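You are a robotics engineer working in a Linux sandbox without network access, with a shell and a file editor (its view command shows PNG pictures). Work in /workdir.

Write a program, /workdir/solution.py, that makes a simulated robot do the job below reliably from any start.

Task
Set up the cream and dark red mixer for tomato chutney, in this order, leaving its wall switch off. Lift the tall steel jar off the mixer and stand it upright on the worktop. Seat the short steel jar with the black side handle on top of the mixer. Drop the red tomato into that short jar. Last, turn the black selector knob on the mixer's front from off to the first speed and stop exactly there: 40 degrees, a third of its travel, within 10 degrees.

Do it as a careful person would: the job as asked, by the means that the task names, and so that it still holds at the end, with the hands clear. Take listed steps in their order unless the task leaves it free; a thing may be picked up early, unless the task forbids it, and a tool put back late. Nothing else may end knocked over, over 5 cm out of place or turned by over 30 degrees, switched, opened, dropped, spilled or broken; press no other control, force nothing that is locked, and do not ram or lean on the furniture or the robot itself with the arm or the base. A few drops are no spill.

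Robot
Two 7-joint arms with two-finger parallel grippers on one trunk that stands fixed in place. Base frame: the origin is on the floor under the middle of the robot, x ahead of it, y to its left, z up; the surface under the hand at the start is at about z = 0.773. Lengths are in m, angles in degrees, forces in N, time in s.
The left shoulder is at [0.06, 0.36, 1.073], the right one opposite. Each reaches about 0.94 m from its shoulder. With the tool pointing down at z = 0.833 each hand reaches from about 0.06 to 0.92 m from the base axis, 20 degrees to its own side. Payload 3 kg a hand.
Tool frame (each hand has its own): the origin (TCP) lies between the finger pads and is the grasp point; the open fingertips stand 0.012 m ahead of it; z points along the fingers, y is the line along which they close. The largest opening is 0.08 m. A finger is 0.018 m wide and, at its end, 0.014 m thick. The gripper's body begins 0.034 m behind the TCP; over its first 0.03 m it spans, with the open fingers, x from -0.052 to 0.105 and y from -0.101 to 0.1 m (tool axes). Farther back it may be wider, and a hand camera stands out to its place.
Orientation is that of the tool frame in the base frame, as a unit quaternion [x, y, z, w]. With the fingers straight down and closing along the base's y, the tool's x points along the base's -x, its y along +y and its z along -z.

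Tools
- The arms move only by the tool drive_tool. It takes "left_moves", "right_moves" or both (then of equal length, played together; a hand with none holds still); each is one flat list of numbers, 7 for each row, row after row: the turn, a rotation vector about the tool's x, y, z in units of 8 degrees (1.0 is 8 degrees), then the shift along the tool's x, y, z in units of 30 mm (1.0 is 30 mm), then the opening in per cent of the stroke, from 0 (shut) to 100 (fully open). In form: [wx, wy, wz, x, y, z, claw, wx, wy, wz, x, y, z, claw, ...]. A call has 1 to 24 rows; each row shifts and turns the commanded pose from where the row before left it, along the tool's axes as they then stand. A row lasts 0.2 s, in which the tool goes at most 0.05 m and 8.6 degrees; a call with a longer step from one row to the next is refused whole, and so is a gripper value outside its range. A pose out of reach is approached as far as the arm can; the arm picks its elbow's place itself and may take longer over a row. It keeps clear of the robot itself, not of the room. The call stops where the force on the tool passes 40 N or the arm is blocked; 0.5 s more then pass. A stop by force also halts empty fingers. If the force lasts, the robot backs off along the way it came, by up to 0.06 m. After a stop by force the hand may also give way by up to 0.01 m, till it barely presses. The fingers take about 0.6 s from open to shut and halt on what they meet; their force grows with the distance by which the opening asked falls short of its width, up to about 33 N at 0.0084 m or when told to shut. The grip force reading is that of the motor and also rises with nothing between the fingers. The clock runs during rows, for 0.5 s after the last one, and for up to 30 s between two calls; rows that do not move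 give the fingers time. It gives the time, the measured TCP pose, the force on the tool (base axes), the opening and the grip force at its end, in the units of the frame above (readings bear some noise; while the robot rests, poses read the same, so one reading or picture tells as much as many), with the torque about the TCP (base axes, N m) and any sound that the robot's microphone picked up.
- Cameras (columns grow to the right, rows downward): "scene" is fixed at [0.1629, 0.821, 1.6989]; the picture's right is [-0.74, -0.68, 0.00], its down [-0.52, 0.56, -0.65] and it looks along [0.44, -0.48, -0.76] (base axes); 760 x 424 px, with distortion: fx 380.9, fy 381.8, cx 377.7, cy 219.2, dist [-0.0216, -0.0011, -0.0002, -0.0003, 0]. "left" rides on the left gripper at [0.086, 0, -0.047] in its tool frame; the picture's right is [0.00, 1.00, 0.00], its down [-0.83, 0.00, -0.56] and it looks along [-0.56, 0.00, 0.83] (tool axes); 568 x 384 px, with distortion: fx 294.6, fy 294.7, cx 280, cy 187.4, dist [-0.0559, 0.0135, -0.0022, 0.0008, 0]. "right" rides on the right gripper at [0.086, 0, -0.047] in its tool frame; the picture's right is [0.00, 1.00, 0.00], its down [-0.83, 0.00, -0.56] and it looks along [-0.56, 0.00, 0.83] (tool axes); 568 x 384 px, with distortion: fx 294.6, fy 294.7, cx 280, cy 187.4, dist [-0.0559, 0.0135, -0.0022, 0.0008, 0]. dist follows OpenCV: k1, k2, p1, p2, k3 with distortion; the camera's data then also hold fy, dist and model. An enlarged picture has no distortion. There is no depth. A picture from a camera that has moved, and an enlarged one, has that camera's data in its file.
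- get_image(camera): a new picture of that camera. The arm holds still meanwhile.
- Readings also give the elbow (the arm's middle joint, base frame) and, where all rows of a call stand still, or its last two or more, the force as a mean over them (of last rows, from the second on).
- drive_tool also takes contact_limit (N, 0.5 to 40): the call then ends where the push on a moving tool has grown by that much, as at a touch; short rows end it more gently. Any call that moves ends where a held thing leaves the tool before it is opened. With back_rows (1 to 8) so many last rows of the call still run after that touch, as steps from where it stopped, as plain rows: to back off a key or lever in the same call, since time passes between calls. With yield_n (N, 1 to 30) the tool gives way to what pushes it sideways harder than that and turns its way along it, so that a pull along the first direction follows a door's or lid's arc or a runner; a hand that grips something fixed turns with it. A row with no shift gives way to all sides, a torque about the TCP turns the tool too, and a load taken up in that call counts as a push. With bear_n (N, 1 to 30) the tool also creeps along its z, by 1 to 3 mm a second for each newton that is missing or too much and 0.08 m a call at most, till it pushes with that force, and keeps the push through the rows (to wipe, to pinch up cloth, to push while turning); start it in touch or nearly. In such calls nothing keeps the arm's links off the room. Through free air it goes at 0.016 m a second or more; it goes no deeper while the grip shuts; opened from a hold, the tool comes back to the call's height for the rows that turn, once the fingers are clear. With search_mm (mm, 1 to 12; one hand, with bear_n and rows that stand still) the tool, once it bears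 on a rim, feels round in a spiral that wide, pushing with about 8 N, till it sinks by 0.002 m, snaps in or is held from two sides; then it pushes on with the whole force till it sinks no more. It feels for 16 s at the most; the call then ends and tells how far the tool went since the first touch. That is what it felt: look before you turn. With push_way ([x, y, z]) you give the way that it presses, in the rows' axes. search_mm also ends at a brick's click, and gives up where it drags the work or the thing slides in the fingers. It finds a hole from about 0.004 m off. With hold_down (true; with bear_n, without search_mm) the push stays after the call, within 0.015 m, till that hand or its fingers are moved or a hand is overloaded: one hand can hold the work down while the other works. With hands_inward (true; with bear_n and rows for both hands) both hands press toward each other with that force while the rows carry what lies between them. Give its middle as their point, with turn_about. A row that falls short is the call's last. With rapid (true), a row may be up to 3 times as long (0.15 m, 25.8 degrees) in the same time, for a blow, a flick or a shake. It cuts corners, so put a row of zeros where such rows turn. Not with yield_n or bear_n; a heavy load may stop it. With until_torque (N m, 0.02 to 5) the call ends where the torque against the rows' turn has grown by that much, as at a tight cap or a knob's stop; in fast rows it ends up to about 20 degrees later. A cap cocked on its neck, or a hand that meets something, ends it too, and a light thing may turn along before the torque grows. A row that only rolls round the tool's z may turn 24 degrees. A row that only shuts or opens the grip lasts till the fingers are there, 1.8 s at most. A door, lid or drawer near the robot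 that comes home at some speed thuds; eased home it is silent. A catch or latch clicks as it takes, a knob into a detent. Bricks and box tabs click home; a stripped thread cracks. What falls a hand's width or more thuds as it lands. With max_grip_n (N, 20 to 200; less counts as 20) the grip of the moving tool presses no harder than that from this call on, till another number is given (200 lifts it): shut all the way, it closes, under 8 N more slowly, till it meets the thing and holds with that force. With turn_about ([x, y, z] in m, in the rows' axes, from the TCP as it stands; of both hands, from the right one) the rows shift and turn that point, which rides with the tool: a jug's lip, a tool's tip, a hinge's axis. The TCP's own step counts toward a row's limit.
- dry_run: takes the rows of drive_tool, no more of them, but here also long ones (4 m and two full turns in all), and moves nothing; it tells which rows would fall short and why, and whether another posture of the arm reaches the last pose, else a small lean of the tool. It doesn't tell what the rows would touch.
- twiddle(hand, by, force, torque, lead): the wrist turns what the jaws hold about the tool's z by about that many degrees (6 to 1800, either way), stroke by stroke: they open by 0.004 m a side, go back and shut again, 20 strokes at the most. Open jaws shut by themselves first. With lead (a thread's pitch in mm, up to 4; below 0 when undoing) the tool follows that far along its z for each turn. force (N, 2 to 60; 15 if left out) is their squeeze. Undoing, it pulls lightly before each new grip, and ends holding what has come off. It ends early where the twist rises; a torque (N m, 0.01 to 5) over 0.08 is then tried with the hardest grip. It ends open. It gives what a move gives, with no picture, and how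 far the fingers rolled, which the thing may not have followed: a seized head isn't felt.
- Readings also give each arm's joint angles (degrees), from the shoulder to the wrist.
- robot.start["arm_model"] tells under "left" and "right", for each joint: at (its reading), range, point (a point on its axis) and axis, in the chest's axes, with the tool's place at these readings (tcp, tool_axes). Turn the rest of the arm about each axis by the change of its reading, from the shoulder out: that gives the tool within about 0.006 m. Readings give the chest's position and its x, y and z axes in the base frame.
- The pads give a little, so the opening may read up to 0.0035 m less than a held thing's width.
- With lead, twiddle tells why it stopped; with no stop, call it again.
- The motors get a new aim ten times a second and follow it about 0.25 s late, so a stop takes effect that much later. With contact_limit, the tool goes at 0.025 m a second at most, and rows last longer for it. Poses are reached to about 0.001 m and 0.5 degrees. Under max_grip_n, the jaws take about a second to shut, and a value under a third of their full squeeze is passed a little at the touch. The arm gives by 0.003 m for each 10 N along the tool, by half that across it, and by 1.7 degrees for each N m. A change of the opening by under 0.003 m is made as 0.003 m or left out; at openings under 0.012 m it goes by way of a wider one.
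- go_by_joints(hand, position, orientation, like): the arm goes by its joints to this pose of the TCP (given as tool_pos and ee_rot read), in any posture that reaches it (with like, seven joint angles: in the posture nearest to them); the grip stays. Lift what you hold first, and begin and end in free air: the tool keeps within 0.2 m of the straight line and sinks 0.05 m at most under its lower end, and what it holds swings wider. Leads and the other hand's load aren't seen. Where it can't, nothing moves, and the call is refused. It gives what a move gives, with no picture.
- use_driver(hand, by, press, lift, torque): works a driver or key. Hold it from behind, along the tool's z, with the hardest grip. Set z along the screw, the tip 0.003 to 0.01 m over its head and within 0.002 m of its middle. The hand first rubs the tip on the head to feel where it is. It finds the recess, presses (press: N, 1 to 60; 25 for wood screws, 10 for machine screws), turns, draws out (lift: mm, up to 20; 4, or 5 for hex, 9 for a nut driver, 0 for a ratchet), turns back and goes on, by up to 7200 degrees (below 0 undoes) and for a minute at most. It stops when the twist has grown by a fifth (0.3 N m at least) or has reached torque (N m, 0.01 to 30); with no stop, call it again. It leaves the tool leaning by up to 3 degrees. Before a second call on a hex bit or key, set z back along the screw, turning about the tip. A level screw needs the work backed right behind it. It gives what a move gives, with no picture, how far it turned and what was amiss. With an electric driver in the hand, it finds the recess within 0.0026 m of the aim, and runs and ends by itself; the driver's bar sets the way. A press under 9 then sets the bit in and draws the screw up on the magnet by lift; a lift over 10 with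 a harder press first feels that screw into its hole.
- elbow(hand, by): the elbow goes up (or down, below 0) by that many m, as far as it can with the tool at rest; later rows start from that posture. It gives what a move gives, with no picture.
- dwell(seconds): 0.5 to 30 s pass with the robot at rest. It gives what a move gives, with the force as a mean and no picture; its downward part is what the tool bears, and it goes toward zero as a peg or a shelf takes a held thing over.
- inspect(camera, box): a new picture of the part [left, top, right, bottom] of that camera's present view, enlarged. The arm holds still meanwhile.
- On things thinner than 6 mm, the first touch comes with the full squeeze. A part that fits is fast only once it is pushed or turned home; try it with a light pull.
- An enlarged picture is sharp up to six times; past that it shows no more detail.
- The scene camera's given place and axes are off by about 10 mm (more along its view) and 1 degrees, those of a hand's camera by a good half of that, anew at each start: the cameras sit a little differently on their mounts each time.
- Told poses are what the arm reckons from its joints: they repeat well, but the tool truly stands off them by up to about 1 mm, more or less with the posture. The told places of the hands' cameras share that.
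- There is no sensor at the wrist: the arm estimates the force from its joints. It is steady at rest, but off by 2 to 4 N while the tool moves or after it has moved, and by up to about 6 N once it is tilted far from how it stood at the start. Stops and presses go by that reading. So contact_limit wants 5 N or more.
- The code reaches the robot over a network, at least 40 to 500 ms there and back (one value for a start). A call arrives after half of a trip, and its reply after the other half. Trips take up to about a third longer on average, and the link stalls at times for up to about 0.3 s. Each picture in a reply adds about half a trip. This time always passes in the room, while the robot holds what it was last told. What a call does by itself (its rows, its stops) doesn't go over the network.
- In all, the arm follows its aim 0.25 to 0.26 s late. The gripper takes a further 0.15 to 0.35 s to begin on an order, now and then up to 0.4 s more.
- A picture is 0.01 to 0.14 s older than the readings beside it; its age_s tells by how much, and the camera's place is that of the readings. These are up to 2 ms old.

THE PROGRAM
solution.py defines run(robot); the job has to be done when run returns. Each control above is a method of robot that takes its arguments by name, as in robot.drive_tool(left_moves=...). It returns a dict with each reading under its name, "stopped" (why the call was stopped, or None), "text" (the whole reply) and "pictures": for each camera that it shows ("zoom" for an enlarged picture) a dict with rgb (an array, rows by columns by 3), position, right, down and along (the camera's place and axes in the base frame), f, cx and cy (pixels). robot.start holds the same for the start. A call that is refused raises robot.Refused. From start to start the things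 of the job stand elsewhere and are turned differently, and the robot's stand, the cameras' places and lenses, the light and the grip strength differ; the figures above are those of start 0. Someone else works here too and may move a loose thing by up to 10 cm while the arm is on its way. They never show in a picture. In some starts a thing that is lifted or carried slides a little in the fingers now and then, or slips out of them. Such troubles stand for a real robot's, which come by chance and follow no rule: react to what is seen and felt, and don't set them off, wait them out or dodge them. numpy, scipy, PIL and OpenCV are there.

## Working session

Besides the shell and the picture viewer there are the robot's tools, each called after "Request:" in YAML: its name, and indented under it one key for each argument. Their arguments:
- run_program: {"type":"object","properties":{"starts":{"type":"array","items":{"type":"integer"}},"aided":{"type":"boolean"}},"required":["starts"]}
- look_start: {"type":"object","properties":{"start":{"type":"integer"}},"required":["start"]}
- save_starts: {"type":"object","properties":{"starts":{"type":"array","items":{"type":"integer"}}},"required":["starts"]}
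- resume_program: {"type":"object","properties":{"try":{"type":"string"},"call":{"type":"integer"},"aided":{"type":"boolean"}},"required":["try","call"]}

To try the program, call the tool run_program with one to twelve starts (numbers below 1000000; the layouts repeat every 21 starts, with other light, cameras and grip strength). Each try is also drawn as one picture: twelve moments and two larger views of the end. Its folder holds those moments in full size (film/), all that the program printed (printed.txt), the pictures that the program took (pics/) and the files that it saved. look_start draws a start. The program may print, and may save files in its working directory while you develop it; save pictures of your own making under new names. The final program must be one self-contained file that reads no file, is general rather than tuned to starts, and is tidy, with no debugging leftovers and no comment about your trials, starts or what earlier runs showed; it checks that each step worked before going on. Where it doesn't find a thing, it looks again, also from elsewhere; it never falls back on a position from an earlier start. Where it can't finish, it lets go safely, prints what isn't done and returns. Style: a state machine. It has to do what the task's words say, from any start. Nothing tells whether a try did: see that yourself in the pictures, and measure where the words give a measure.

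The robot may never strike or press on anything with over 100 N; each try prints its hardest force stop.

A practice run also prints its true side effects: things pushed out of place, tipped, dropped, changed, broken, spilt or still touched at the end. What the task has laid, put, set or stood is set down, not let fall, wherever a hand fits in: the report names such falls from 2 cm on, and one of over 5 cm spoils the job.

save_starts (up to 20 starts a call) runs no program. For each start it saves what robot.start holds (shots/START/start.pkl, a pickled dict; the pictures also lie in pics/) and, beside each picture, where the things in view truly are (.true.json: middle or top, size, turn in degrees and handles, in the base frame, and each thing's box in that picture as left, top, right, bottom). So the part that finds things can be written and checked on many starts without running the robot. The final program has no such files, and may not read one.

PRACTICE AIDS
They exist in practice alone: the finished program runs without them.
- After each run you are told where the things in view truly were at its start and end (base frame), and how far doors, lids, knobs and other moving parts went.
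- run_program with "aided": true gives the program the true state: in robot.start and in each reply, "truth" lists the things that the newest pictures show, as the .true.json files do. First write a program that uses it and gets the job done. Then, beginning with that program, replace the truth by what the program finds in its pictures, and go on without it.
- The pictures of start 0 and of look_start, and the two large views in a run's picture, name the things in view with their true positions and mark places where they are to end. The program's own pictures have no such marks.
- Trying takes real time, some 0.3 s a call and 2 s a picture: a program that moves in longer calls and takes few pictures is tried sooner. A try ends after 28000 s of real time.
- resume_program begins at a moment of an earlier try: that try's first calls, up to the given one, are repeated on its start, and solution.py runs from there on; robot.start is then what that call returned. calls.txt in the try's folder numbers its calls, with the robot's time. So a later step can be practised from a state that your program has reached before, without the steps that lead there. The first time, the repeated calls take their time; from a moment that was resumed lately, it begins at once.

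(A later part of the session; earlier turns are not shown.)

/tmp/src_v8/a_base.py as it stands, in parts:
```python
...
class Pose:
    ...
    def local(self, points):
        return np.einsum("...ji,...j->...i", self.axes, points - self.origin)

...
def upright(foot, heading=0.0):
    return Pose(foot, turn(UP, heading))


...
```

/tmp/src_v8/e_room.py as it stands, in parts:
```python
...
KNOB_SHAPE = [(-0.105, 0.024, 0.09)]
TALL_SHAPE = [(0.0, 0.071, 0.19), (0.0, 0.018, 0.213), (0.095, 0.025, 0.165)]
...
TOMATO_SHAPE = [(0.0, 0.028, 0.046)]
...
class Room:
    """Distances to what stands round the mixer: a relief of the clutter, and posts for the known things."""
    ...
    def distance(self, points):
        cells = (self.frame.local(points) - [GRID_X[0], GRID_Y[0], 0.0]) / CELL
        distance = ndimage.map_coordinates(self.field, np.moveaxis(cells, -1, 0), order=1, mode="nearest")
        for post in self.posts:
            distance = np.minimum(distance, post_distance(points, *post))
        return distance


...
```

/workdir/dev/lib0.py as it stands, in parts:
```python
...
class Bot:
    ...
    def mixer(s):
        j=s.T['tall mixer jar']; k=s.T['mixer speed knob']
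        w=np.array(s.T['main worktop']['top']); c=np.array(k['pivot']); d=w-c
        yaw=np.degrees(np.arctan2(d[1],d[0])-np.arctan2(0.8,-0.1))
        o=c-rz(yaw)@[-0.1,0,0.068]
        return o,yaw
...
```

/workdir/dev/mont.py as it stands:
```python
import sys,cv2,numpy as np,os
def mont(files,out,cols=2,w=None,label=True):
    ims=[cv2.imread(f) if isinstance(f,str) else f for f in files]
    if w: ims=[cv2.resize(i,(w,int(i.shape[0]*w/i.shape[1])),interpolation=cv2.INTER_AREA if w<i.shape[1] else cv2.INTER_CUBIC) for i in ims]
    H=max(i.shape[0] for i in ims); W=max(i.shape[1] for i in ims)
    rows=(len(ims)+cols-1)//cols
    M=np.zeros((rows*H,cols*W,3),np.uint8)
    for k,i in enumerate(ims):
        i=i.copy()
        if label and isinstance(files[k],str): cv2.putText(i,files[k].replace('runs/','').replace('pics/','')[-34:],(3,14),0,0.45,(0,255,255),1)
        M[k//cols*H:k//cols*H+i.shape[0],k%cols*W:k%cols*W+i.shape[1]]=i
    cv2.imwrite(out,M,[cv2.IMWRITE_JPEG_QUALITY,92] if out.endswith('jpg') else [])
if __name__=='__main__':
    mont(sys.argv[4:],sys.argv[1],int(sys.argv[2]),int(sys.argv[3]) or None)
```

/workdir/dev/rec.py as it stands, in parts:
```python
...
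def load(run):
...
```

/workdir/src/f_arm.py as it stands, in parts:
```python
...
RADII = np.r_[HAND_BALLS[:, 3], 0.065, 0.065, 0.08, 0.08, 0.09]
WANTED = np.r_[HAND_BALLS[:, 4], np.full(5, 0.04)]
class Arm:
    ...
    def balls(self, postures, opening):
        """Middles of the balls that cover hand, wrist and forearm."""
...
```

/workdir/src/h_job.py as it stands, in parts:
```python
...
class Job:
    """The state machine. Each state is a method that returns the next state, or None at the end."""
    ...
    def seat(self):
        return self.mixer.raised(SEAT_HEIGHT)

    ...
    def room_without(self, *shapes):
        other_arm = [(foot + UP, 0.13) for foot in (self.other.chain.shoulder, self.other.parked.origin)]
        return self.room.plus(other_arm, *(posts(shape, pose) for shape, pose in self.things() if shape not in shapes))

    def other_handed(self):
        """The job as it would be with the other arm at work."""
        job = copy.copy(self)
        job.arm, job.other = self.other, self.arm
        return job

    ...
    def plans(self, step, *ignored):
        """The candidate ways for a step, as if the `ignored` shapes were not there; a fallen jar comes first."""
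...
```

```bash
cd /workdir; cat src/g_plan.py; cat src/e_room.py | head -90; cat /tmp/h478.py; cat dev/z_dev.py
```

```text
# ---------------------------------------------------------------- choosing grips and ways

LID_OPENING, RIM_OPENING, TOMATO_OPENING, KNOB_OPENING = 0.06, 0.03, 0.072, 0.055
FIRST_SPEED = 40.0


def comfort(margin):
    """A steep penalty for a margin near zero that fades out beyond one."""
    return -np.exp(-2.5 * np.maximum(margin, -4.0))


class Plans:
    """Candidate ways for the tool, given as named stacks of poses and rated for reach and clearance."""

    def __init__(self, arm, room, opening, liking, **poses):
        self.poses, self.opening = poses, opening
        keys = list(poses.values())
        path = [a.towards(b, part) for a, b in zip(keys, keys[1:]) for part in (0.0, 0.5)] + keys[-1:]
        postures, ease = arm.chain.follow(path)
        self.balls = arm.balls(postures, opening)
        margins = ((room.distance(self.balls) - RADII) / WANTED).min(0)
        fingers, rest = margins[:, :4].min(1), margins[:, 4:].min(1)
        self.merit = comfort(ease / 25.0) + comfort(fingers) + comfort(rest) + liking
        self.possible = (ease > 0.0) & (np.minimum(fingers, rest) > -0.25) & (liking > -3.0)
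        trace(self.__dict__.update(dev=np.c_[ease, fingers, rest, liking + 0 * ease]) or "plans")

    def rated(self, failures):
        """The merits of the ways that are possible, less a penalty for grips like those that have failed."""
        grips, merit = self.poses["grip"], self.merit
        for grip, penalty in failures:
            unlike = norm(rotation_vector(grips.axes @ grip.axes.T)) + 30.0 * norm(grips.origin - grip.origin)
            merit = merit - penalty * np.exp(-3.0 * unlike ** 2)
        return np.where(self.possible, merit, -np.inf)

    def best(self, failures):
        index = self.rated(failures).argmax()
        trace("plan", len(self.merit), self.merit[index], self.dev[index, 0], self.dev[index, 2], self.dev[index, 1], [(name, (pose[index].tilt - 90).round(), bearing(pose[index].axes[:, 1]).round()) for name, pose in self.poses.items() if name in ('grip', 'place')])
        if not self.possible[index]:
            raise Crowded("there is no room for a grip")
        return SimpleNamespace(opening=self.opening, **{name: pose[index] for name, pose in self.poses.items()})

    def merit_beside(self, jars):
        """By how much the best merit changes with the tall jar at each of many places."""
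        merits = []
        for index in np.argsort(-self.merit)[:150]:
            balls = self.balls[:, index, :, None]
            distance = np.min([post_distance(balls, *post) for post in posts(TALL_SHAPE, jars)], (0, 1))
            merits.append(self.merit[index] + comfort(((distance.T - RADII) / (WANTED + 0.02)).min(1)))
        return np.max(merits, 0) - self.merit.max()


def carry_margin(room, shape, start, end):
    """How well the underside of a load clears the room on a straight way."""
    feet = joined([circle(radius + 0.01, 0.0, 8)[0] + [x, 0.0, 0.0]] for x, radius, _ in shape)[0]
    return np.min([room.distance(start.towards(end, part)[:, None].place(feet)).min(1)
                   for part in np.linspace(0.0, 1.0, 12)], 0) / 0.03


def free_spots(room, worktop):
    """Places where the tall jar would stand clear of the worktop's edge and of other things."""
    inland = ndimage.distance_transform_edt(worktop, CELL) > 0.085
    spots = room.frame.place(GRID[::2, ::2][(inland & (np.abs(GRID[..., 1]) < 0.33))[::2, ::2]])
    spots = spots[room.distance(spots + 0.1 * UP) > 0.085]
    if not len(spots):
        raise Crowded("no free spot was found on the worktop")
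    return spots


def lid_grip(heading, pitch):
    """The tool at the knob of the tall jar's lid, in the jar's axes."""
    height = LID_DOME + 0.012 * np.sin(np.radians(pitch)) + 0.009 * np.cos(np.radians(pitch))
    return Pose(vectors(0.0, 0.0, height), attitude(heading, pitch, 180.0))


def wall_grip(heading, pitch, roll, side):
    """The tool astride the short jar's wall, as deep as the rim allows, in the jar's axes."""
    depth = 0.037 * np.sin(np.radians(pitch)) - 0.019 * np.cos(np.radians(pitch)) - 0.005
    place = WALL_RADIUS * level(heading + 90.0 * side) + vectors(0.0, 0.0, SHORT_RIM.height - depth)
    return Pose(place, attitude(heading, pitch, roll))


def tall_jar_plans(arm, room, jar, spots, later):
    """Ways to lift the tall jar by its lid's knob to one of the spots, leaving room for the `later` plans."""
    swings = span(45, 15)
    spot, swing = combinations(np.arange(len(spots)), swings)
    ends = upright(spots[spot], jar.heading + arm.bearing(spots[spot]) - arm.bearing(jar.origin) + swing)
    liking = sum(plans.merit_beside(ends) for plans in later) - 0.0005 * np.abs(swing)
    for x, radius, _ in TALL_SHAPE:
        girth = ends[:, None].place(circle(radius, 0.04, 12)[0] + [x, 0.0, 0.0])
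        liking = liking + comfort((room.distance(girth).min(1) - 0.012) / 0.02)
    liking = liking - 0.15 * norm(ends.origin - jar.origin)
    ranking = np.arange(len(spots)) * len(swings) + liking.reshape(len(spots), -1).argmax(1)
    ranking = ranking[np.argsort(-liking[ranking])]
    end, pitch, skew = combinations(ranking[:80], np.arange(35.0, 86.0, 10.0), [-20.0, 0.0, 20.0])
    held = lid_grip(arm.bearing(jar.origin) + skew - jar.heading, pitch)
    rise = max(room.frame.origin[2] + COLLAR_TOP + 0.035 - jar.origin[2], 0.05)
    lifted = upright(jar.origin, jar.heading).raised(rise)
    over = ends[end].raised(lifted.origin[2] - ends.origin[0, 2])
    liking = (liking[end] + 0.002 * np.minimum(pitch - 70.0, 0.0)
              + comfort(carry_margin(room, TALL_SHAPE, lifted, over)))
    return Plans(arm, room, LID_OPENING, liking, entry=jar.raised(rise) @ held, grip=jar @ held,
                 lift=lifted @ held, over=over @ held, place=ends[end] @ held)


def short_jar_plans(arm, room, jar, seat):
    """Ways to pinch the short jar's wall beside the hand and to carry it onto the seat."""
    pitch, skew, side, end_skew, height = combinations(
        np.arange(50.0, 81.0, 5.0), span(90, 15), [-1.0, 1.0], span(40, 20), [0.07, 0.12])
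    heading = arm.bearing(jar.origin) + skew - jar.heading
    held = wall_grip(heading, pitch, 180.0, side)
    depth = SHORT_RIM.height - held.origin[:, 2]
    seated = upright(seat, arm.bearing(seat) + end_skew - heading)
    lifted = upright(jar.origin, jar.heading).raised(seat[2] + height - jar.origin[2])
    from_handle = np.minimum(np.abs(bearing(held.origin)) - 35.0, np.abs(bearing(held.place(CAMERA_AT))) - 50.0)
    liking = (comfort(from_handle / 20.0) + 12.0 * (np.minimum(depth, 0.027) - 0.027) - 0.3 * height
              + comfort(carry_margin(room, SHORT_SHAPE, lifted, seated.raised(0.06))))
    # Over the seat the jar waits a little aside, so that its black foot shows against the mixer.
    grip, aside = jar @ held, 0.025 * level(bearing(held.place(CAMERA_AT)))
    return Plans(arm, room, RIM_OPENING, liking, entry=(lifted @ held).raised(0.03), grip=grip, lift=lifted @ held,
                 over=seated.raised(0.06) @ held.shifted(aside), place=seated @ held)


def righting_plans(arm, room, jar, tall, spots):
    """Ways to tip a lying jar upright and to stand it on one of the nearest spots."""
    distance = norm(spots - jar.place(0.06 * UP))
    spot, pitch, skew, side, swing = combinations(
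        np.argsort(distance)[:42:3], np.arange(35.0, 66.0, 10.0), span(40, 20), [0] if tall else [-1, 1], span(120, 30))
    held = lid_grip(180.0 + skew, pitch) if tall else wall_grip(180.0 + skew, pitch + 10.0, 0.0, side)
    grip, ends = jar @ held, upright(spots[spot], bearing(-jar.axes[:, 2]) + swing)
    near = grip.shifted(-0.05 * grip.axes[..., 2])
    liking = -0.002 * np.abs(swing) - 0.006 * np.abs(skew) - 3.0 * distance[spot]
    return Plans(arm, room, LID_OPENING if tall else RIM_OPENING, liking,
                 entry=near.raised(0.15), near=near, grip=grip, lift=ends.raised(0.06) @ held, place=ends @ held)


def hooking_plans(arm, room, jar, seat):
    """Ways to lay the open fingers over the lid's edge of the leaning tall jar and to draw it back upright."""
    pitch, skew = combinations(np.arange(35.0, 56.0, 5.0), span(30, 10))
    lean, edge = bearing(jar.axes[:, 2]), [0.06, 0.0, 0.175]
    grip = Pose(jar.place(edge), attitude(lean + skew, pitch, 180.0)) @ upright([0.009, 0.0, 0.008])
    way = (upright(seat, lean + 180.0).place(edge) - jar.place(edge)) * [0.9, 0.9, 0.0]
    return Plans(arm, room, LID_OPENING, 0.05 * (pitch - 55.0) - 0.01 * np.abs(skew),
                 entry=grip.raised(0.05), grip=grip, place=grip.shifted(way))


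def tomato_plans(arm, room, tomato, mouth):
    """Ways to take the tomato round its middle and to bring it into the mouth of the seated jar."""
    pitch, skew, roll, end_pitch, end_roll = combinations(
        np.arange(50.0, 121.0, 10.0), span(90, 30), np.arange(-60.0, 181.0, 30.0), [55.0, 65.0, 80.0], [0.0, 165.0])
    middle = tomato.origin + (TOMATO_MIDDLE + 0.001) * UP
    grip = Pose(middle, attitude(arm.bearing(middle) + skew, pitch, arm.side * roll))
    place = Pose(mouth - 0.003 * UP, attitude(arm.bearing(mouth), end_pitch, arm.side * end_roll))
    lift = grip.raised(place.origin[:, 2] + 0.065 - grip.origin[:, 2])
    slant = np.abs(grip.axes[:, 2, 1])
    liking = -0.003 * (np.abs(pitch - 90.0) + 85.0 - end_pitch) - 0.5 * slant - 0.001 * np.abs(roll - end_roll)
    return Plans(arm, room, TOMATO_OPENING, liking,
                 entry=lift, grip=grip, lift=lift, over=place.raised(0.065), place=place)


def knob_plans(arm, room, mixer, by):
    """Ways to take the knob between the fingers, from the front and above, and to turn it `by` degrees."""
    pitch, lean = combinations(np.arange(45.0, 76.0, 5.0), span(20, 5))
    knob, axis = mixer.place(KNOB), mixer.axes[:, 0]
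    grip = Pose(knob, turn(axis, lean - 0.5 * by) @ attitude(mixer.heading, pitch))
    turned = grip.turned(turn(axis, by), knob)
    near, clear = (pose.shifted(-0.06 * pose.axes[..., 2]) for pose in (grip, turned))
    return Plans(arm, room, KNOB_OPENING, -0.003 * np.abs(pitch - 58.0) - 0.002 * np.abs(lean),
                 entry=near.raised(0.2), near=near, grip=grip, turned=turned, clear=clear, leave=clear.raised(0.2))


# ---------------------------------------------------------------- what stands on the worktop

CELL = 0.01
GRID_X, GRID_Y, GRID_Z = np.arange(-0.70, 0.20, CELL), np.arange(-0.62, 0.66, CELL), np.arange(0.0, 0.83, CELL)
GRID = vectors(GRID_X[:, None], GRID_Y, 0.0)
LAYERS = np.r_[-0.78, -0.4, -0.2, -0.12, -0.06, 0.0, np.arange(0.02, 0.39, 0.012)]


def texture(view):
    """Local contrast of a hand camera's picture; NaN where the open fingers show."""
    contrast = np.tanh((blur(view.shade, 1.3) - blur(view.shade, 6.0)) / 0.15)
    columns, rows = ((np.arange(view.size[k]) - view.middle[k]) / view.focal[k] for k in (0, 1))
    contrast[(rows[:, None] > 0.30) & (np.abs(columns) > 0.28)] = np.nan
    return contrast


def sweep(view, views, textures, worktop):
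    """Heights above the worktop of what `view` shows, at a third of its size; NaN where unsure."""
    columns, rows = np.meshgrid(np.arange(1, view.size[0], 3), np.arange(1, view.size[1], 3))
    rays = view.rays(np.stack([columns, rows], -1)).reshape(rows.shape + (3,))
    own, agreement = textures[view][rows, columns], []
    for height in LAYERS:
        points = view.at + rays * (worktop + height - view.at[2]) / np.minimum(rays[..., 2:], -0.1)
        matches = []
        for other in (other for other in views if other is not view):
            seen = cv2.remap(textures[other], other.project(points).astype(np.float32), None,
                             cv2.INTER_LINEAR, borderValue=np.nan)
            blind = np.isnan(seen + own)
            a, b = np.where(blind, 0, seen), np.where(blind, 0, own)
            match = 2 * blur(a * b, 2.0) / (blur(a * a + b * b, 2.0) + 0.004)
            matches.append(np.where(blur(blind.astype(np.float32), 1.4) > 0.1, 0, match))
        agreement.append(np.sort(matches, 0)[-2:].mean(0))
    return np.where(np.max(agreement, 0) > 0.65, LAYERS[np.argmax(agreement, 0)], np.nan).astype(np.float32)


def relief(views, mixer):
    """On the grid: how high things stand, and where there is worktop."""
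    textures = {view: texture(view) for view in views}
    on, through = np.zeros((2, len(LAYERS)) + GRID.shape[:2])
    for view in views:
        heights = sweep(view, views, textures, mixer.origin[2])
        for k in np.flatnonzero(LAYERS >= 0):
            pixels = (view.project(mixer.place(GRID + LAYERS[k] * UP)) - 1.0) / 3.0
            seen = cv2.remap(heights, pixels.astype(np.float32), None, cv2.INTER_NEAREST, borderValue=np.nan)
            on[k] += np.abs(seen - LAYERS[k]) < 0.013
            through[k] += seen < LAYERS[k] - 0.013
    solid = (on >= 2) & (on > through)
    pieces, _ = ndimage.label(solid & (LAYERS > 0.025)[:, None, None], np.ones((3, 3, 3)))
    sizeable = (pieces > 0) & (np.bincount(pieces.ravel())[pieces] >= 20)
    heights = (sizeable * (LAYERS - 0.008)[:, None, None]).max(0)
    level_top = np.pad(solid[LAYERS == 0][0] | (heights > 0), 8)
    level_top = ndimage.binary_closing(ndimage.binary_opening(level_top, iterations=2), iterations=5)
    return heights, ndimage.binary_fill_holes(level_top)[8:-8, 8:-8]


# Things of known shape as upright cylinders: x in the thing's own axes, radius, height.
MIXER_SHAPE = [(0.0, 0.104, 0.05), (0.0, 0.094, 0.11), (0.0, 0.083, 0.16), (0.0, 0.068, COLLAR_TOP)]
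KNOB_SHAPE = [(-0.105, 0.024, 0.09)]
TALL_SHAPE = [(0.0, 0.071, 0.19), (0.0, 0.018, 0.213), (0.095, 0.025, 0.165)]
HANDLE_SHAPE = [(0.068, 0.012, 0.096), (0.092, 0.013, 0.096)]
SHORT_SHAPE = [(0.0, 0.055, 0.107)] + HANDLE_SHAPE
TOMATO_SHAPE = [(0.0, 0.028, 0.046)]

# Boxes in the mixer's axes that the arms keep out of, since the survey may miss what is thin, dark or overhead.
KEEP_OUT = {"wall": ((0.145, -1.0, -1.0), (1.0, 1.0, 1.0)),
            "shelf": ((-0.05, -1.0, 0.815), (1.0, 1.0, 1.0)),
            "hood": ((-0.33, -1.0, 0.815), (1.0, -0.2, 1.0)),
            "hob": ((-0.36, -1.0, -1.0), (1.0, -0.21, 0.09)),
            "pots": ((-0.435, -1.0, -1.0), (1.0, -0.295, 0.30)),
            "pot handles": ((-0.435, -1.0, 0.2), (-0.32, -0.235, 0.30)),
            "near utensils": ((-0.135, 0.275, -1.0), (1.0, 1.0, 0.19)),
            "far utensils": ((-0.30, 0.425, -1.0), (1.0, 1.0, 0.21))}


def posts(shape, pose):
    """A shape's cylinders where `pose` puts them, each as the middle of its top and its radius."""
    return [(pose.place([x, 0.0, height]), radius) for x, radius, height in shape] if pose else []


def post_distance(points, top, radius):
    beside, above = norm((points - top)[..., :2]) - radius, (points - top)[..., 2]
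    return np.hypot(np.maximum(beside, 0), np.maximum(above, 0)) + np.minimum(np.maximum(beside, above), 0)


class Room:
    """Distances to what stands round the mixer: a relief of the clutter, and posts for the known things."""

    def __init__(self, mixer, heights=np.zeros(GRID.shape[:2])):
_init=Job.__init__
def __init(self, robot):
    _init(self, robot); self.tall_jar_set_down=True
Job.__init__=__init
def find_mixer(views):
    return upright([0.868,-0.365,0.769],0.)


# ---- development recorder
import pickle as _pickle, time as _time
np.set_printoptions(precision=4, suppress=True, linewidth=200)
_log = open("log.txt", "w", buffering=1)
_rec = []
_state = [None]
def trace(*a):
    if a[0] == "STATE": _state[0] = a[1]
    print(*[round(float(x), 4) if isinstance(x, (float, np.floating)) else x for x in a], file=_log)
class _Spy:
    def __init__(s, robot): s._r = robot; s.job = None
    def __getattr__(s, name):
        f = getattr(s._r, name)
        if name in ("start", "Refused"): return f
        def call(**kw):
            try: r = f(**kw)
            except s._r.Refused as e:
                trace("  REFUSED", name, e); raise
            h = kw.get("hand") or kw.get("camera") or ("left" if "left_moves" in kw else "right")
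            if name in ("get_image", "inspect"):
                a = s.job.arm
                p = {k: v for k, v in r["pictures"]["zoom" if name == "inspect" else h].items() if k != "rgb"}
                _rec.append(dict(state=_state[0], kind=name, hand=h, cam=p, mount=a.mount.copy(), truth=r.get("truth"),
                                 tool=(np.array(a.pose.origin), np.array(a.pose.axes)), width=a.width,
                                 things=[None if t is None else (np.array(t.origin), np.array(t.axes)) for _, t in s.job.things()],
                                 plan=None if s.job.plan is None else {k: (np.array(v.origin), np.array(v.axes)) for k, v in vars(s.job.plan).items() if isinstance(v, Pose)}))
                trace("  pic", len(_rec) - 1, name, [(t["name"], t.get("centre"), t.get("yaw"), t.get("tilt"), t.get("now"), t.get("foot_top_z")) for t in r.get("truth") or [] if _state[0] not in ("survey", "calibrate") and t["name"] in _WHAT.get(_state[0].split("_")[1], ())])
            else:
                extra = [l for l in r["text"].split("\n") if not l.startswith(("left_", "right_", "time", "chest")) and "joints allow" not in l]
                trace("  " + name[:5], h[0], "t", r["time"], r[h + "_tool_pos"], "F", r[h + "_force"], "w", r[h + "_width"], "g", r[h + "_grip_force"], "q", [round(x) for x in r[h + "_joint angles"]], extra or "")
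            return r
        return call
_WHAT = dict(tall=["tall mixer jar"], short=["small mixer jar"], tomato=["ripe tomato"], knob=["mixer speed knob"], mixer=["tall mixer jar", "small mixer jar", "ripe tomato"])
_glide = Arm.glide
def _g(self, goal, pace, **o):
    out = _glide(self, goal, pace, **o)
    e = 1000 * (self.pose.origin - self.aim.origin); w = np.degrees(rotation_vector(self.aim.axes.T @ self.pose.axes))
    if norm(e) > 1.5 or norm(w) > 0.8: trace("    off", e.round(1), w.round(1))
    return out
Arm.glide = _g
def run(robot):
    spy = _Spy(robot); spy.job = Job(spy)
    try: spy.job.run()
    finally: _pickle.dump(_rec, open("rec.pkl", "wb"))
MOST_ATTEMPTS = 6
```

View /workdir/runs/123_start517/film.png

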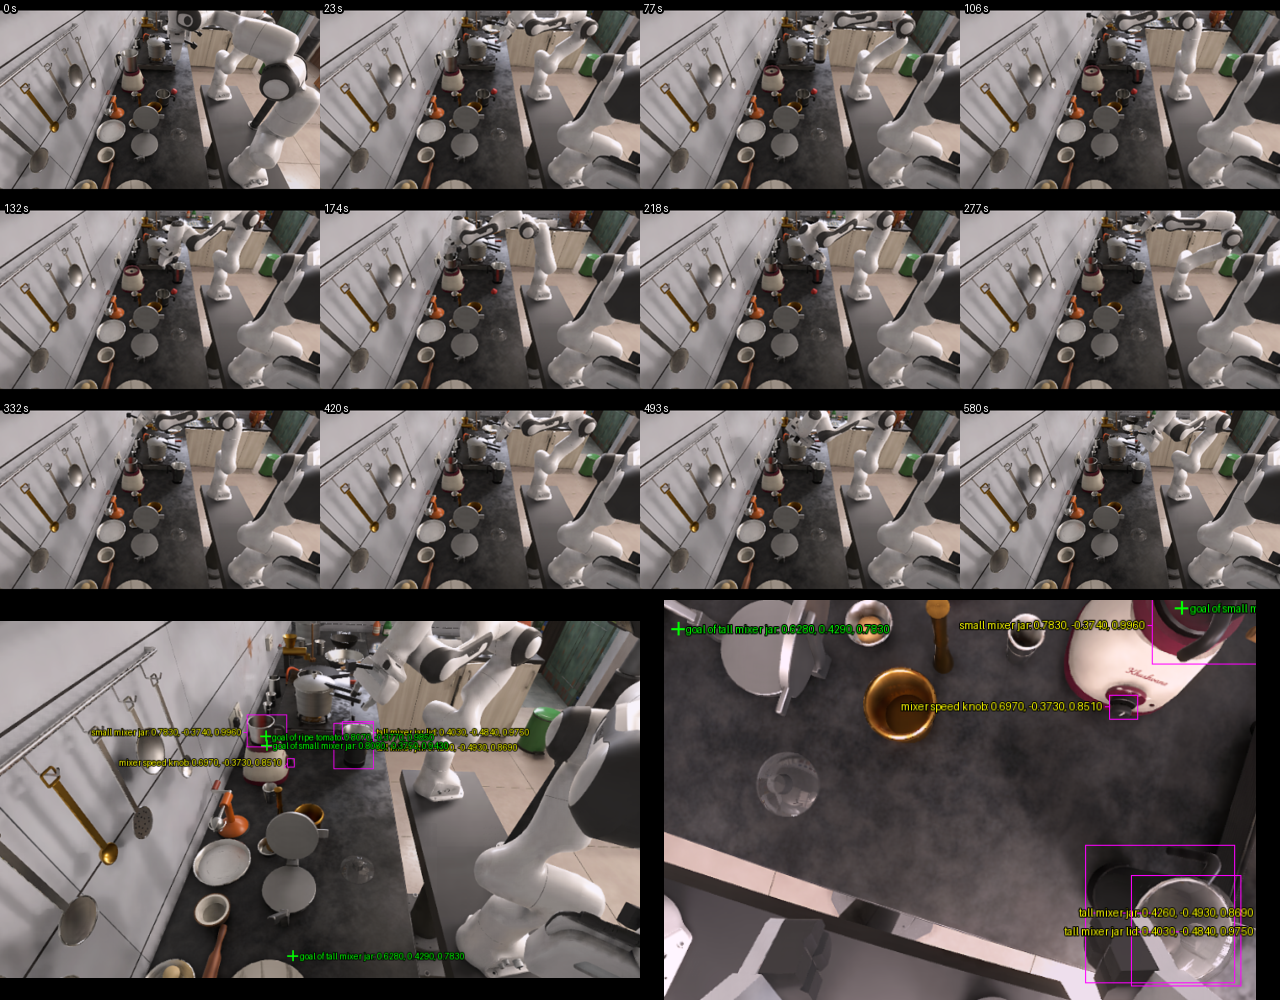

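```bash
cd /workdir; ls dev shots | tr '\n' ' ' | cut -c1-1500; echo; sed -n 1,40p dev/rec.py; sed -n 88,130p src/e_room.py; python - <<'EOF'
import json,glob
f=sorted(glob.glob('/workdir/shots/2008/pics/*.true.json'))
print(f); print(json.dumps(json.load(open(f[0])))[:900])
EOF
```

```text
dev: br.sh data.py e1.py e2.py e3.py e4.py e5.py e6.py e7.py e8.py e8_head.py e9_head.py ed.py final.py fitdims.py fitmodel.py kin.py lg.sh lib0.py lst.py mont.py rec.py rel.py replay.py sum.sh t_cal.py t_dims.py t_err.py t_fing.py t_held.py t_knob.py t_knobmap.py t_knobplan.py t_mark.py t_mixer.py t_on.py t_ortho.py t_plan.py t_prof.py t_relief.py t_seat.py t_spot.py t_sq.py t_survey.py t_sweep.py t_things.py t_tom.py t_tommap.py t_views.py t_wid.py tom.sh z_dev.py  shots: 0 1 10 11 12 13 14 15 16 17 18 19 2 20 2000 2001 2002 2003 2004 2005 2006 2007 2008 2009 2010 2011 2012 2013 2014 2015 2016 2017 2018 2019 219 3 324 4 435 5 6 7 8 9 

import builtins
LOG=[]
builtins.trace=lambda *a:LOG.append(a)
from data import *
def load(run):
    run=run if run.startswith('/') else '/workdir/runs/'+run
    R=pickle.load(open(run+'/rec.pkl','rb')); P=pics(run)[-len(R):]; assert len(P)==len(R),(len(P),len(R))
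    out=[]
    for i,(r,f) in enumerate(zip(R,P)):
        r=SimpleNamespace(**r); r.i=i; r.file=f; r.run=os.path.basename(run); r.tool=Pose(*r.tool); r.T={t['name']:t for t in r.truth or []}
        r.mixer,_,r.tall,r.short,r.tomato=[None if t is None else Pose(*t) for t in r.things]
        r.plan=r.plan and SimpleNamespace(**{k:Pose(*v) for k,v in r.plan.items()})
        r.view=(lambda r=r:View(dict(r.cam,rgb=cv2.imread(r.file)[...,::-1].copy()),r.mount)); out.append(r)
    return out
def runs(pat): return [d for d in sorted(glob.glob('/workdir/runs/'+pat)) if os.path.exists(d+'/rec.pkl')]
    """Distances to what stands round the mixer: a relief of the clutter, and posts for the known things."""

    def __init__(self, mixer, heights=np.zeros(GRID.shape[:2])):
        self.frame, self.posts = mixer, []
        cells = vectors(GRID_X[:, None, None], GRID_Y[:, None], GRID_Z)
        solid = GRID_Z <= heights[..., None] + 0.004
        for low, high in KEEP_OUT.values():
            solid |= ((cells > low) & (cells < high)).all(-1)
        self.field = ndimage.distance_transform_edt(~solid, CELL)

    def plus(self, *more):
        room = copy.copy(self)
        room.posts = sum(more, self.posts)
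        return room

    def distance(self, points):
        cells = (self.frame.local(points) - [GRID_X[0], GRID_Y[0], 0.0]) / CELL
        distance = ndimage.map_coordinates(self.field, np.moveaxis(cells, -1, 0), order=1, mode="nearest")
        for post in self.posts:
            distance = np.minimum(distance, post_distance(points, *post))
        return distance


def clutter(heights, mixer, known):
    """A relief without the known things, slimmed by the margin that stereo matching adds."""
    heights = ndimage.grey_erosion(heights, footprint=ndimage.generate_binary_structure(2, 1))
    for top, radius in known:
        near = norm((mixer.place(GRID) - top)[..., :2]) < radius + 0.032
        height = mixer.local(top)[2]
        heights = np.where(near & (heights < min(height + 0.03, 1.4 * height)), 0.0, heights)
    return heights
['/workdir/shots/2008/pics/000_left.true.json', '/workdir/shots/2008/pics/000_right.true.json', '/workdir/shots/2008/pics/000_scene.true.json']
{"time_s": 0.0, "things": [{"name": "tall mixer jar", "centre": [0.833, -0.376, 1.029], "size": [0.181, 0.126, 0.17], "yaw": -1.0, "tilt": 0, "foot_top_z": [0.943, 1.114], "box": [-18, 239, 88, 361]}, {"name": "main worktop", "top": [0.628, 0.429, 0.783], "size": [0.7, 1.9], "yaw": -1.0}, {"name": "small mixer jar", "centre": [0.512, -0.166, 0.836], "size": [0.156, 0.103, 0.105], "yaw": 175.0, "tilt": 0, "foot_top_z": [0.783, 0.889], "box": [101, 27, 189, 136]}, {"name": "mixer jar seat", "top": [0.808, -0.375, 0.943], "size": [0.104, 0.104], "yaw": -1.0}, {"name": "ripe tomato", "centre": [0.439, -0.302, 0.801], "size": [0.052, 0.052, 0.046], "yaw": 110.0, "tilt": 22, "foot_top_z": [0.767, 0.836], "box": [45, 9, 85, 48]}, {"name": "mixer speed knob", "centre": [0.697, -0.373, 0.851], "handles":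 [[0.686, -0.372, 0.851]], "moves": "turns", "axis": [1.0, -0.03, 0.0], "pivot": [0.708, -0.37
```

```bash
cd /workdir/dev; cat t_knobplan.py; echo ------; cat t_knobmap.py; echo -----; cat data.py | head -50
```

```text
from replay import *
for run in sys.argv[1:]:
    J=job_after(run,-1); J.tomato=None; P=J.plans(3)
    room=J.room_without(KNOB_SHAPE,TOMATO_SHAPE)
    i=P.merit.argmax(); m=(room.distance(P.balls[:,i])-RADII)/WANTED; m[:,:4]=9; k,b=np.unravel_index(m.argmin(),m.shape)
    print(run,why(P),'at %s+%d ball %d %s'%(list(P.poses)[k//2],k%2,b,J.mixer.local(P.balls[k,i,b]).round(2)),'tall',J.mixer.local(J.tall_jar.origin).round(2)[:2])
    D=P.dev.reshape(7,9,4); print('   lean0 ease',D[:,4,0].round(),'rest',D[:,4,2].round(1))
------
from replay import *
st=pickle.load(open('/workdir/shots/0/start.pkl','rb')); rb=SimpleNamespace(start=st)
print(np.degrees(Arm(rb,'right').chain.low),np.degrees(Arm(rb,'right').chain.high)); print(np.degrees(Arm(rb,'left').chain.low),np.degrees(Arm(rb,'left').chain.high))
base=Room(upright(np.zeros(3)))
for by in (40.,20.):
  for x in (.75,.84,.93):
    for h in (-8.,8.):
        row=[]
        for y in (-.45,-.35,-.25,-.12,-.001,.001,.12):
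            m=upright([x,y,.775],h); arm=Arm(rb,'left' if y>0 else 'right'); room=base.plus(posts(MIXER_SHAPE,m)); room.frame=m
            P=knob_plans(arm,room,m,by); i=P.merit.argmax(); row.append('%3.0f/%4.1f'%(P.dev[i,0],P.dev[i,2]))
        print(by,x,h,*row)
m=upright([.79,-.23,.775],-3.); arm=Arm(rb,'right'); room=base.plus(posts(MIXER_SHAPE,m)); room.frame=m
P=knob_plans(arm,room,m,40.); keys=list(P.poses.values()); q,e=arm.chain.follow(keys); print(np.degrees(q[:,3*9+4]).round())
-----
import sys,glob,json,os,pickle; sys.path.insert(0,'/workdir/dev')
from kin import layout
from mont import mont
for _f in sorted(glob.glob('/workdir/src/[a-z]_*.py')): exec(compile(open(_f).read(),_f,'exec'))
np.set_printoptions(precision=4,suppress=True,linewidth=200)
def pic(f):
    d=json.load(open(f[:-4]+'.json')); d['rgb']=cv2.imread(f)[...,::-1].copy(); return d
def pics(run): return sorted(glob.glob(run+'/pics/*.png'))
def startof(run): return int(run.rstrip('/').split('start')[-1])
SURVEYS=sorted(glob.glob('/workdir/runs/00[78]_*'))
def draw(view,sets,k=2):
    im=cv2.resize(np.clip(view.rgb,0,255).astype(np.uint8)[...,::-1],None,fx=k,fy=k,interpolation=cv2.INTER_CUBIC)
    for px,c in sets:
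        for p in np.reshape(px,(-1,2)): cv2.circle(im,tuple(int(x) for x in np.round(((p+.5)*k-.5)*16)),20,c,-1,cv2.LINE_AA,4)
    return im
def tool_of(v,hand):
    T=v.told_axes.T@np.array([[0,1,0],[-1,0,0],[0,0,1.]])@turn([0,1,0],CAMERA_TILT)
    return Pose(v.told_at-T@({'left':[0.0859,-0.0005,-0.0475],'right':[0.0866,-0.0002,-0.0473]}[hand]),T)
```

```bash
cd /workdir/dev; cat > /tmp/k517.py <<'EOF'
from rec import *
st=pickle.load(open('/workdir/shots/2008/start.pkl','rb')); rb=SimpleNamespace(start=st)
J=Job(rb); J.mixer=upright([0.808,-0.375,0.783],-1.5); J.room=Room(J.mixer)
J.tall_jar=upright([0.403,-0.484,0.783],-20.); J.done=[True,True,True,False]
for hd in (175.,120.):
  J.short_jar=upright(J.seat.origin,hd)
  for job,ign in ((J,()),(J,(TALL_SHAPE,)),(J.other_handed(),())):
    P=job.plans(3,*ign); i=P.merit.argmax()
    print(hd,job.arm.hand,len(ign),P.merit[i].round(2),P.possible.sum(),P.dev[i].round(2))
    D=P.dev.reshape(7,9,4); print('   lean0 ease',D[:,4,0].round(),'rest',D[:,4,2].round(1))
    print('   best ease',D[:,:,0].max(1).round(),'rest',D[:,:,2].max(1).round(1))
    room=job.room_without(KNOB_SHAPE,TOMATO_SHAPE,*ign)
    for p in (0,1,2,3):
        i=p*9+4; m=(room.distance(P.balls[:,i])-RADII)/WANTED; m[:,:4]=9; k,b=np.unravel_index(m.argmin(),m.shape)
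        print('    pitch',45+5*p,'at %s+%d ball %d %s'%(list(P.poses)[k//2],k%2,b,J.mixer.local(P.balls[k,i,b]).round(3)), end=';')
    print()
EOF
PYTHONPATH=.:$PYTHONPATH python /tmp/k517.py
```

```text
175.0 right 0 -3.01 0 [ 5.23  0.91 -0.32 -0.06]
   lean0 ease [-90. -90. -90.  -2.   4.  10.  17.] rest [-1.1 -0.7 -0.4 -0.8 -0.8 -0.6 -0.9]
   best ease [-31. -23. -16.  -1.   5.  11.  18.] rest [ 0.   0.4  0.2 -0.3 -0.2 -0.5 -0.8]
    pitch 45 at turned+0 ball 20 [-0.266 -0.146  0.172];    pitch 50 at turned+0 ball 20 [-0.253 -0.15   0.183];    pitch 55 at turned+0 ball 20 [-0.246 -0.151  0.189];    pitch 60 at turned+0 ball 21 [-0.262 -0.14   0.185];
175.0 right 1 -2.23 1 [-2.07  1.03  0.04 -0.02]
   lean0 ease [-90. -90. -90.  -2.   4.  10.  17.] rest [-0.2  0.1  0.3 -0.  -0.3 -0.6 -0.9]
   best ease [-31. -23. -16.  -1.   5.  11.  18.] rest [ 0.8  0.6  0.3  0.  -0.2 -0.5 -0.8]
    pitch 45 at clear+0 ball 22 [-0.373 -0.171  0.315];    pitch 50 at turned+1 ball 22 [-0.333 -0.157  0.309];    pitch 55 at grip+1 ball 14 [-0.134  0.     0.135];    pitch 60 at grip+1 ball 14 [-0.128  0.     0.136];
175.0 left 0 -8103.12 0 [-90.     4.4    1.91  -0.03]
   lean0 ease [-90. -90. -90. -90. -90. -90. -90.] rest [0.8 0.6 1.3 1.3 1.1 1.1 1. ]
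   best ease [-90. -90. -90. -90. -90. -90. -90.] rest [1.6 1.8 1.8 2.2 2.6 2.7 2.6]
    pitch 45 at grip+0 ball 12 [-0.215  0.113  0.042];    pitch 50 at clear+0 ball 12 [-0.326  0.107  0.038];    pitch 55 at near+0 ball 4 [-0.135  0.053  0.22 ];    pitch 60 at near+1 ball 20 [-0.228  0.238  0.232];
120.0 right 0 -0.89 15 [11.36  0.93  0.37 -0.08]
   lean0 ease [-90. -90. -90.  -2.   4.  10.  17.] rest [-1.1 -0.7 -0.4 -0.8 -0.8 -0.3  0.2]
   best ease [-31. -23. -16.  -1.   5.  11.  18.] rest [ 0.   0.4  0.2 -0.3  0.3  0.4  0.2]
    pitch 45 at turned+0 ball 20 [-0.266 -0.146  0.172];    pitch 50 at turned+0 ball 20 [-0.253 -0.15   0.183];    pitch 55 at turned+0 ball 20 [-0.246 -0.151  0.189];    pitch 60 at turned+0 ball 21 [-0.262 -0.14   0.185];
120.0 right 1 -0.79 26 [10.32  1.17  0.43 -0.04]
   lean0 ease [-90. -90. -90.  -2.   4.  10.  17.] rest [-0.2  0.1  0.5  0.7  0.7  0.4  0.2]
   best ease [-31. -23. -16.  -1.   5.  11.  18.] rest [1.2 1.4 1.1 0.9 0.7 0.4 0.2]
    pitch 45 at clear+0 ball 22 [-0.373 -0.171  0.315];    pitch 50 at turned+1 ball 22 [-0.333 -0.157  0.309];    pitch 55 at turned+1 ball 22 [-0.317 -0.146  0.318];    pitch 60 at clear+0 ball 21 [-0.297 -0.154  0.232];
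120.0 left 0 -8103.12 0 [-90.     5.6    2.21  -0.04]
   lean0 ease [-90. -90. -90. -90. -90. -90. -90.] rest [0.8 0.6 1.2 1.1 1.1 1.1 1. ]
   best ease [-90. -90. -90. -90. -90. -90. -90.] rest [1.6 1.8 2.  2.2 2.6 2.6 2.6]
    pitch 45 at grip+0 ball 12 [-0.215  0.113  0.042];    pitch 50 at clear+0 ball 12 [-0.326  0.107  0.038];    pitch 55 at grip+0 ball 4 [-0.105  0.104  0.151];    pitch 60 at grip+0 ball 4 [-0.104  0.101  0.141];
```

```bash
cd /workdir/dev; sed -n 1,25p kin.py | head -40; grep -n "post_distance\|posts(" ../src/*.py | cut -c1-170; grep -n "def find_handle" -A22 ../src/d_things.py; grep -n "def read_knob" -A25 ../src/*.py | cut -d- -f3- | cut -c1-140
```

```text
import sys; sys.path.insert(0,'/workdir/dev')
from lib0 import *
from lst import truth
class Kin:
    def __init__(s,st,h):
        m=st['arm_model'][h]; C=np.array(st['chest axes']).T; c=np.array(st['chest position'])
        s.at=np.radians(m['at']); s.lo,s.hi=np.radians(m['range']).T
        s.pt=np.array(m['point'])@C.T+c; s.ax=np.array(m['axis'])@C.T; s.ax/=np.linalg.norm(s.ax,axis=1)[:,None]
        s.tcp=C@m['tcp']+c; s.R0=C@np.array(m['tool_axes']).T; s.side=1 if h=='left' else -1
    def fk(s,q):
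        Rs=Rot.from_rotvec(s.ax*(q-s.at)[:,None]).as_matrix()
        R=np.eye(3);t=np.zeros(3);P=[];A=[]
        for i in range(7):
            P.append(R@s.pt[i]+t);A.append(R@s.ax[i])
            t=t+R@(s.pt[i]-Rs[i]@s.pt[i]);R=R@Rs[i]
        return R@s.tcp+t,R@s.R0,np.array(P),np.array(A)
    def ik(s,p,head,pitch,roll):
        Rg=att(head,pitch,roll); d=p-s.pt[0]; b=np.degrees(np.arctan2(d[1],d[0]))
        q0=np.radians([-s.side*b,20,0,100,0,50,-s.side*(roll+b-head)]); q=q0.copy()
        for it in range(60):
            x,R,P,A=s.fk(q); e=np.r_[p-x,0.2*Rot.from_matrix(Rg@R.T).as_rotvec()]
            J=np.vstack([np.cross(A,x-P).T,0.2*A.T]); Ji=J.T@np.linalg.inv(J@J.T+1e-4*np.eye(6))
            n=np.zeros(7); n[2]=-0.3*q[2]; n[4]=-0.1*q[4]
            dq=Ji@e+((np.eye(7)-Ji@J)@n if it<40 else 0)
            q=np.clip(q+dq*min(1,0.3/np.abs(dq).max()),s.lo,s.hi)
../src/e_room.py:77:def posts(shape, pose):
../src/e_room.py:82:def post_distance(points, top, radius):
../src/e_room.py:107:            distance = np.minimum(distance, post_distance(points, *post))
../src/g_plan.py:49:            distance = np.min([post_distance(balls, *post) for post in posts(TALL_SHAPE, jars)], (0, 1))
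../src/h_job.py:63:        return self.room.plus(other_arm, *(posts(shape, pose) for shape, pose in self.things() if shape not in shapes))
../src/h_job.py:119:            room = room.plus(posts(KNOB_SHAPE, self.mixer), posts(HANDLE_SHAPE[1:], seated))
../src/h_job.py:121:        return knob_plans(arm, room.plus(posts(SHORT_SHAPE, seated)), self.mixer, FIRST_SPEED - self.knob)
../src/h_job.py:224:        known = [post for thing in self.things() for post in posts(*thing)]
59:def find_handle(views, foot):
60-    """The heading of the short jar's handle, from its two edges and those of the blade in line with it."""
61-    headings = np.arange(0.0, 360.0, 2.0)
62-    bars = [(np.arange(0.060, 0.095, 0.003), 0.0072, 0.088), (span(0.026, 0.002), 0.0045, 0.038)]
63-    score = 0.0
64-    for view in views:
65-        shade = blur(view.shade, max(0.0005 * view.scale(foot), 0.6))
66-        for radii, half_width, height in bars:
67-            sides = np.multiply.outer([half_width - 0.0015, half_width + 0.0015], [-1.0, 1.0])
68-            points = vectors(radii[:, None], sides[..., None, None], height)
69-            inner, outer = sample(shade, view.project(upright(foot, headings).place(points)))
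70-            left, right = np.abs(np.tanh((outer - inner) / 0.15).mean(1))
71-            score = score + np.sqrt(left * right) + 0.25 * (left + right)
72-    return headings[score.argmax()]
73-
74-
75-def outline(camera, if_facing, if_averted):
76-    """The outline of a band between two rings, as seen from `camera` in the band's own axes."""
77-    (first, tangents), (second, _) = circle(*if_facing), circle(*if_averted)
78-    outward = np.cross(tangents, second - first) * (if_averted.height - if_facing.height)
79-    return np.where((outward * (camera - first)).sum(1, keepdims=True) > 0, first, second), tangents
80-
81-
../src/d_things.py:270:def read_knob(view, mixer):
    """Degrees by which the white mark on the knob's face is turned clockwise from upright; None if unseen."""
    face = vectors(0.0, span(0.02, 0.0002)[:, None], span(0.02, 0.0002))
    pale, hub = np.nan_to_num(view.lay_out(view.rgb.min(2), mixer.place(KNOB_FACE + face))), norm(face) < 0.009
    labels, _ = ndimage.label(pale > 0.45 * pale[hub].max() + 0.55 * np.median(pale[hub]) + 5.0)
    if not labels[hub].any():
        return None
    mark = face[labels == 1 + np.bincount(labels[hub])[1:].argmax()]
    _, sizes, ways = np.linalg.svd((mark - mark.mean(0)) / np.sqrt(len(mark)), full_matrices=False)
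    trace("mark", len(mark), sizes, mark.mean(0))
    if len(mark) < 60 or not 0.0025 < sizes[0] < 0.005 or sizes[1] > 0.0014:
        return None
    way = ways[0] * np.sign(ways[0] @ mark.mean(0))
    return np.degrees(np.arctan2(-way[1], way[2]))
```

```bash
cd /workdir; ls runs/120_start511/pics/*.png | tail -4; python - <<'EOF'
import cv2,glob,numpy as np
P=sorted(glob.glob('/workdir/runs/120_start511/pics/*.png'))
Q=sorted(glob.glob('/workdir/runs/123_start517/pics/*.png'))
z=[i for i,q in enumerate(Q) if 'zoom' in q]
print(z)
ims=[cv2.imread(Q[z[-3]-1]),cv2.imread(Q[z[-2]-1])]
cv2.imwrite('/tmp/h517.png',np.hstack(ims))
EOF
```

```text
runs/120_start511/pics/309_right.png
runs/120_start511/pics/310_zoom.png
runs/120_start511/pics/316_right.png
runs/120_start511/pics/317_zoom.png
[6, 8, 10, 83, 85, 87, 129, 131, 133]
```

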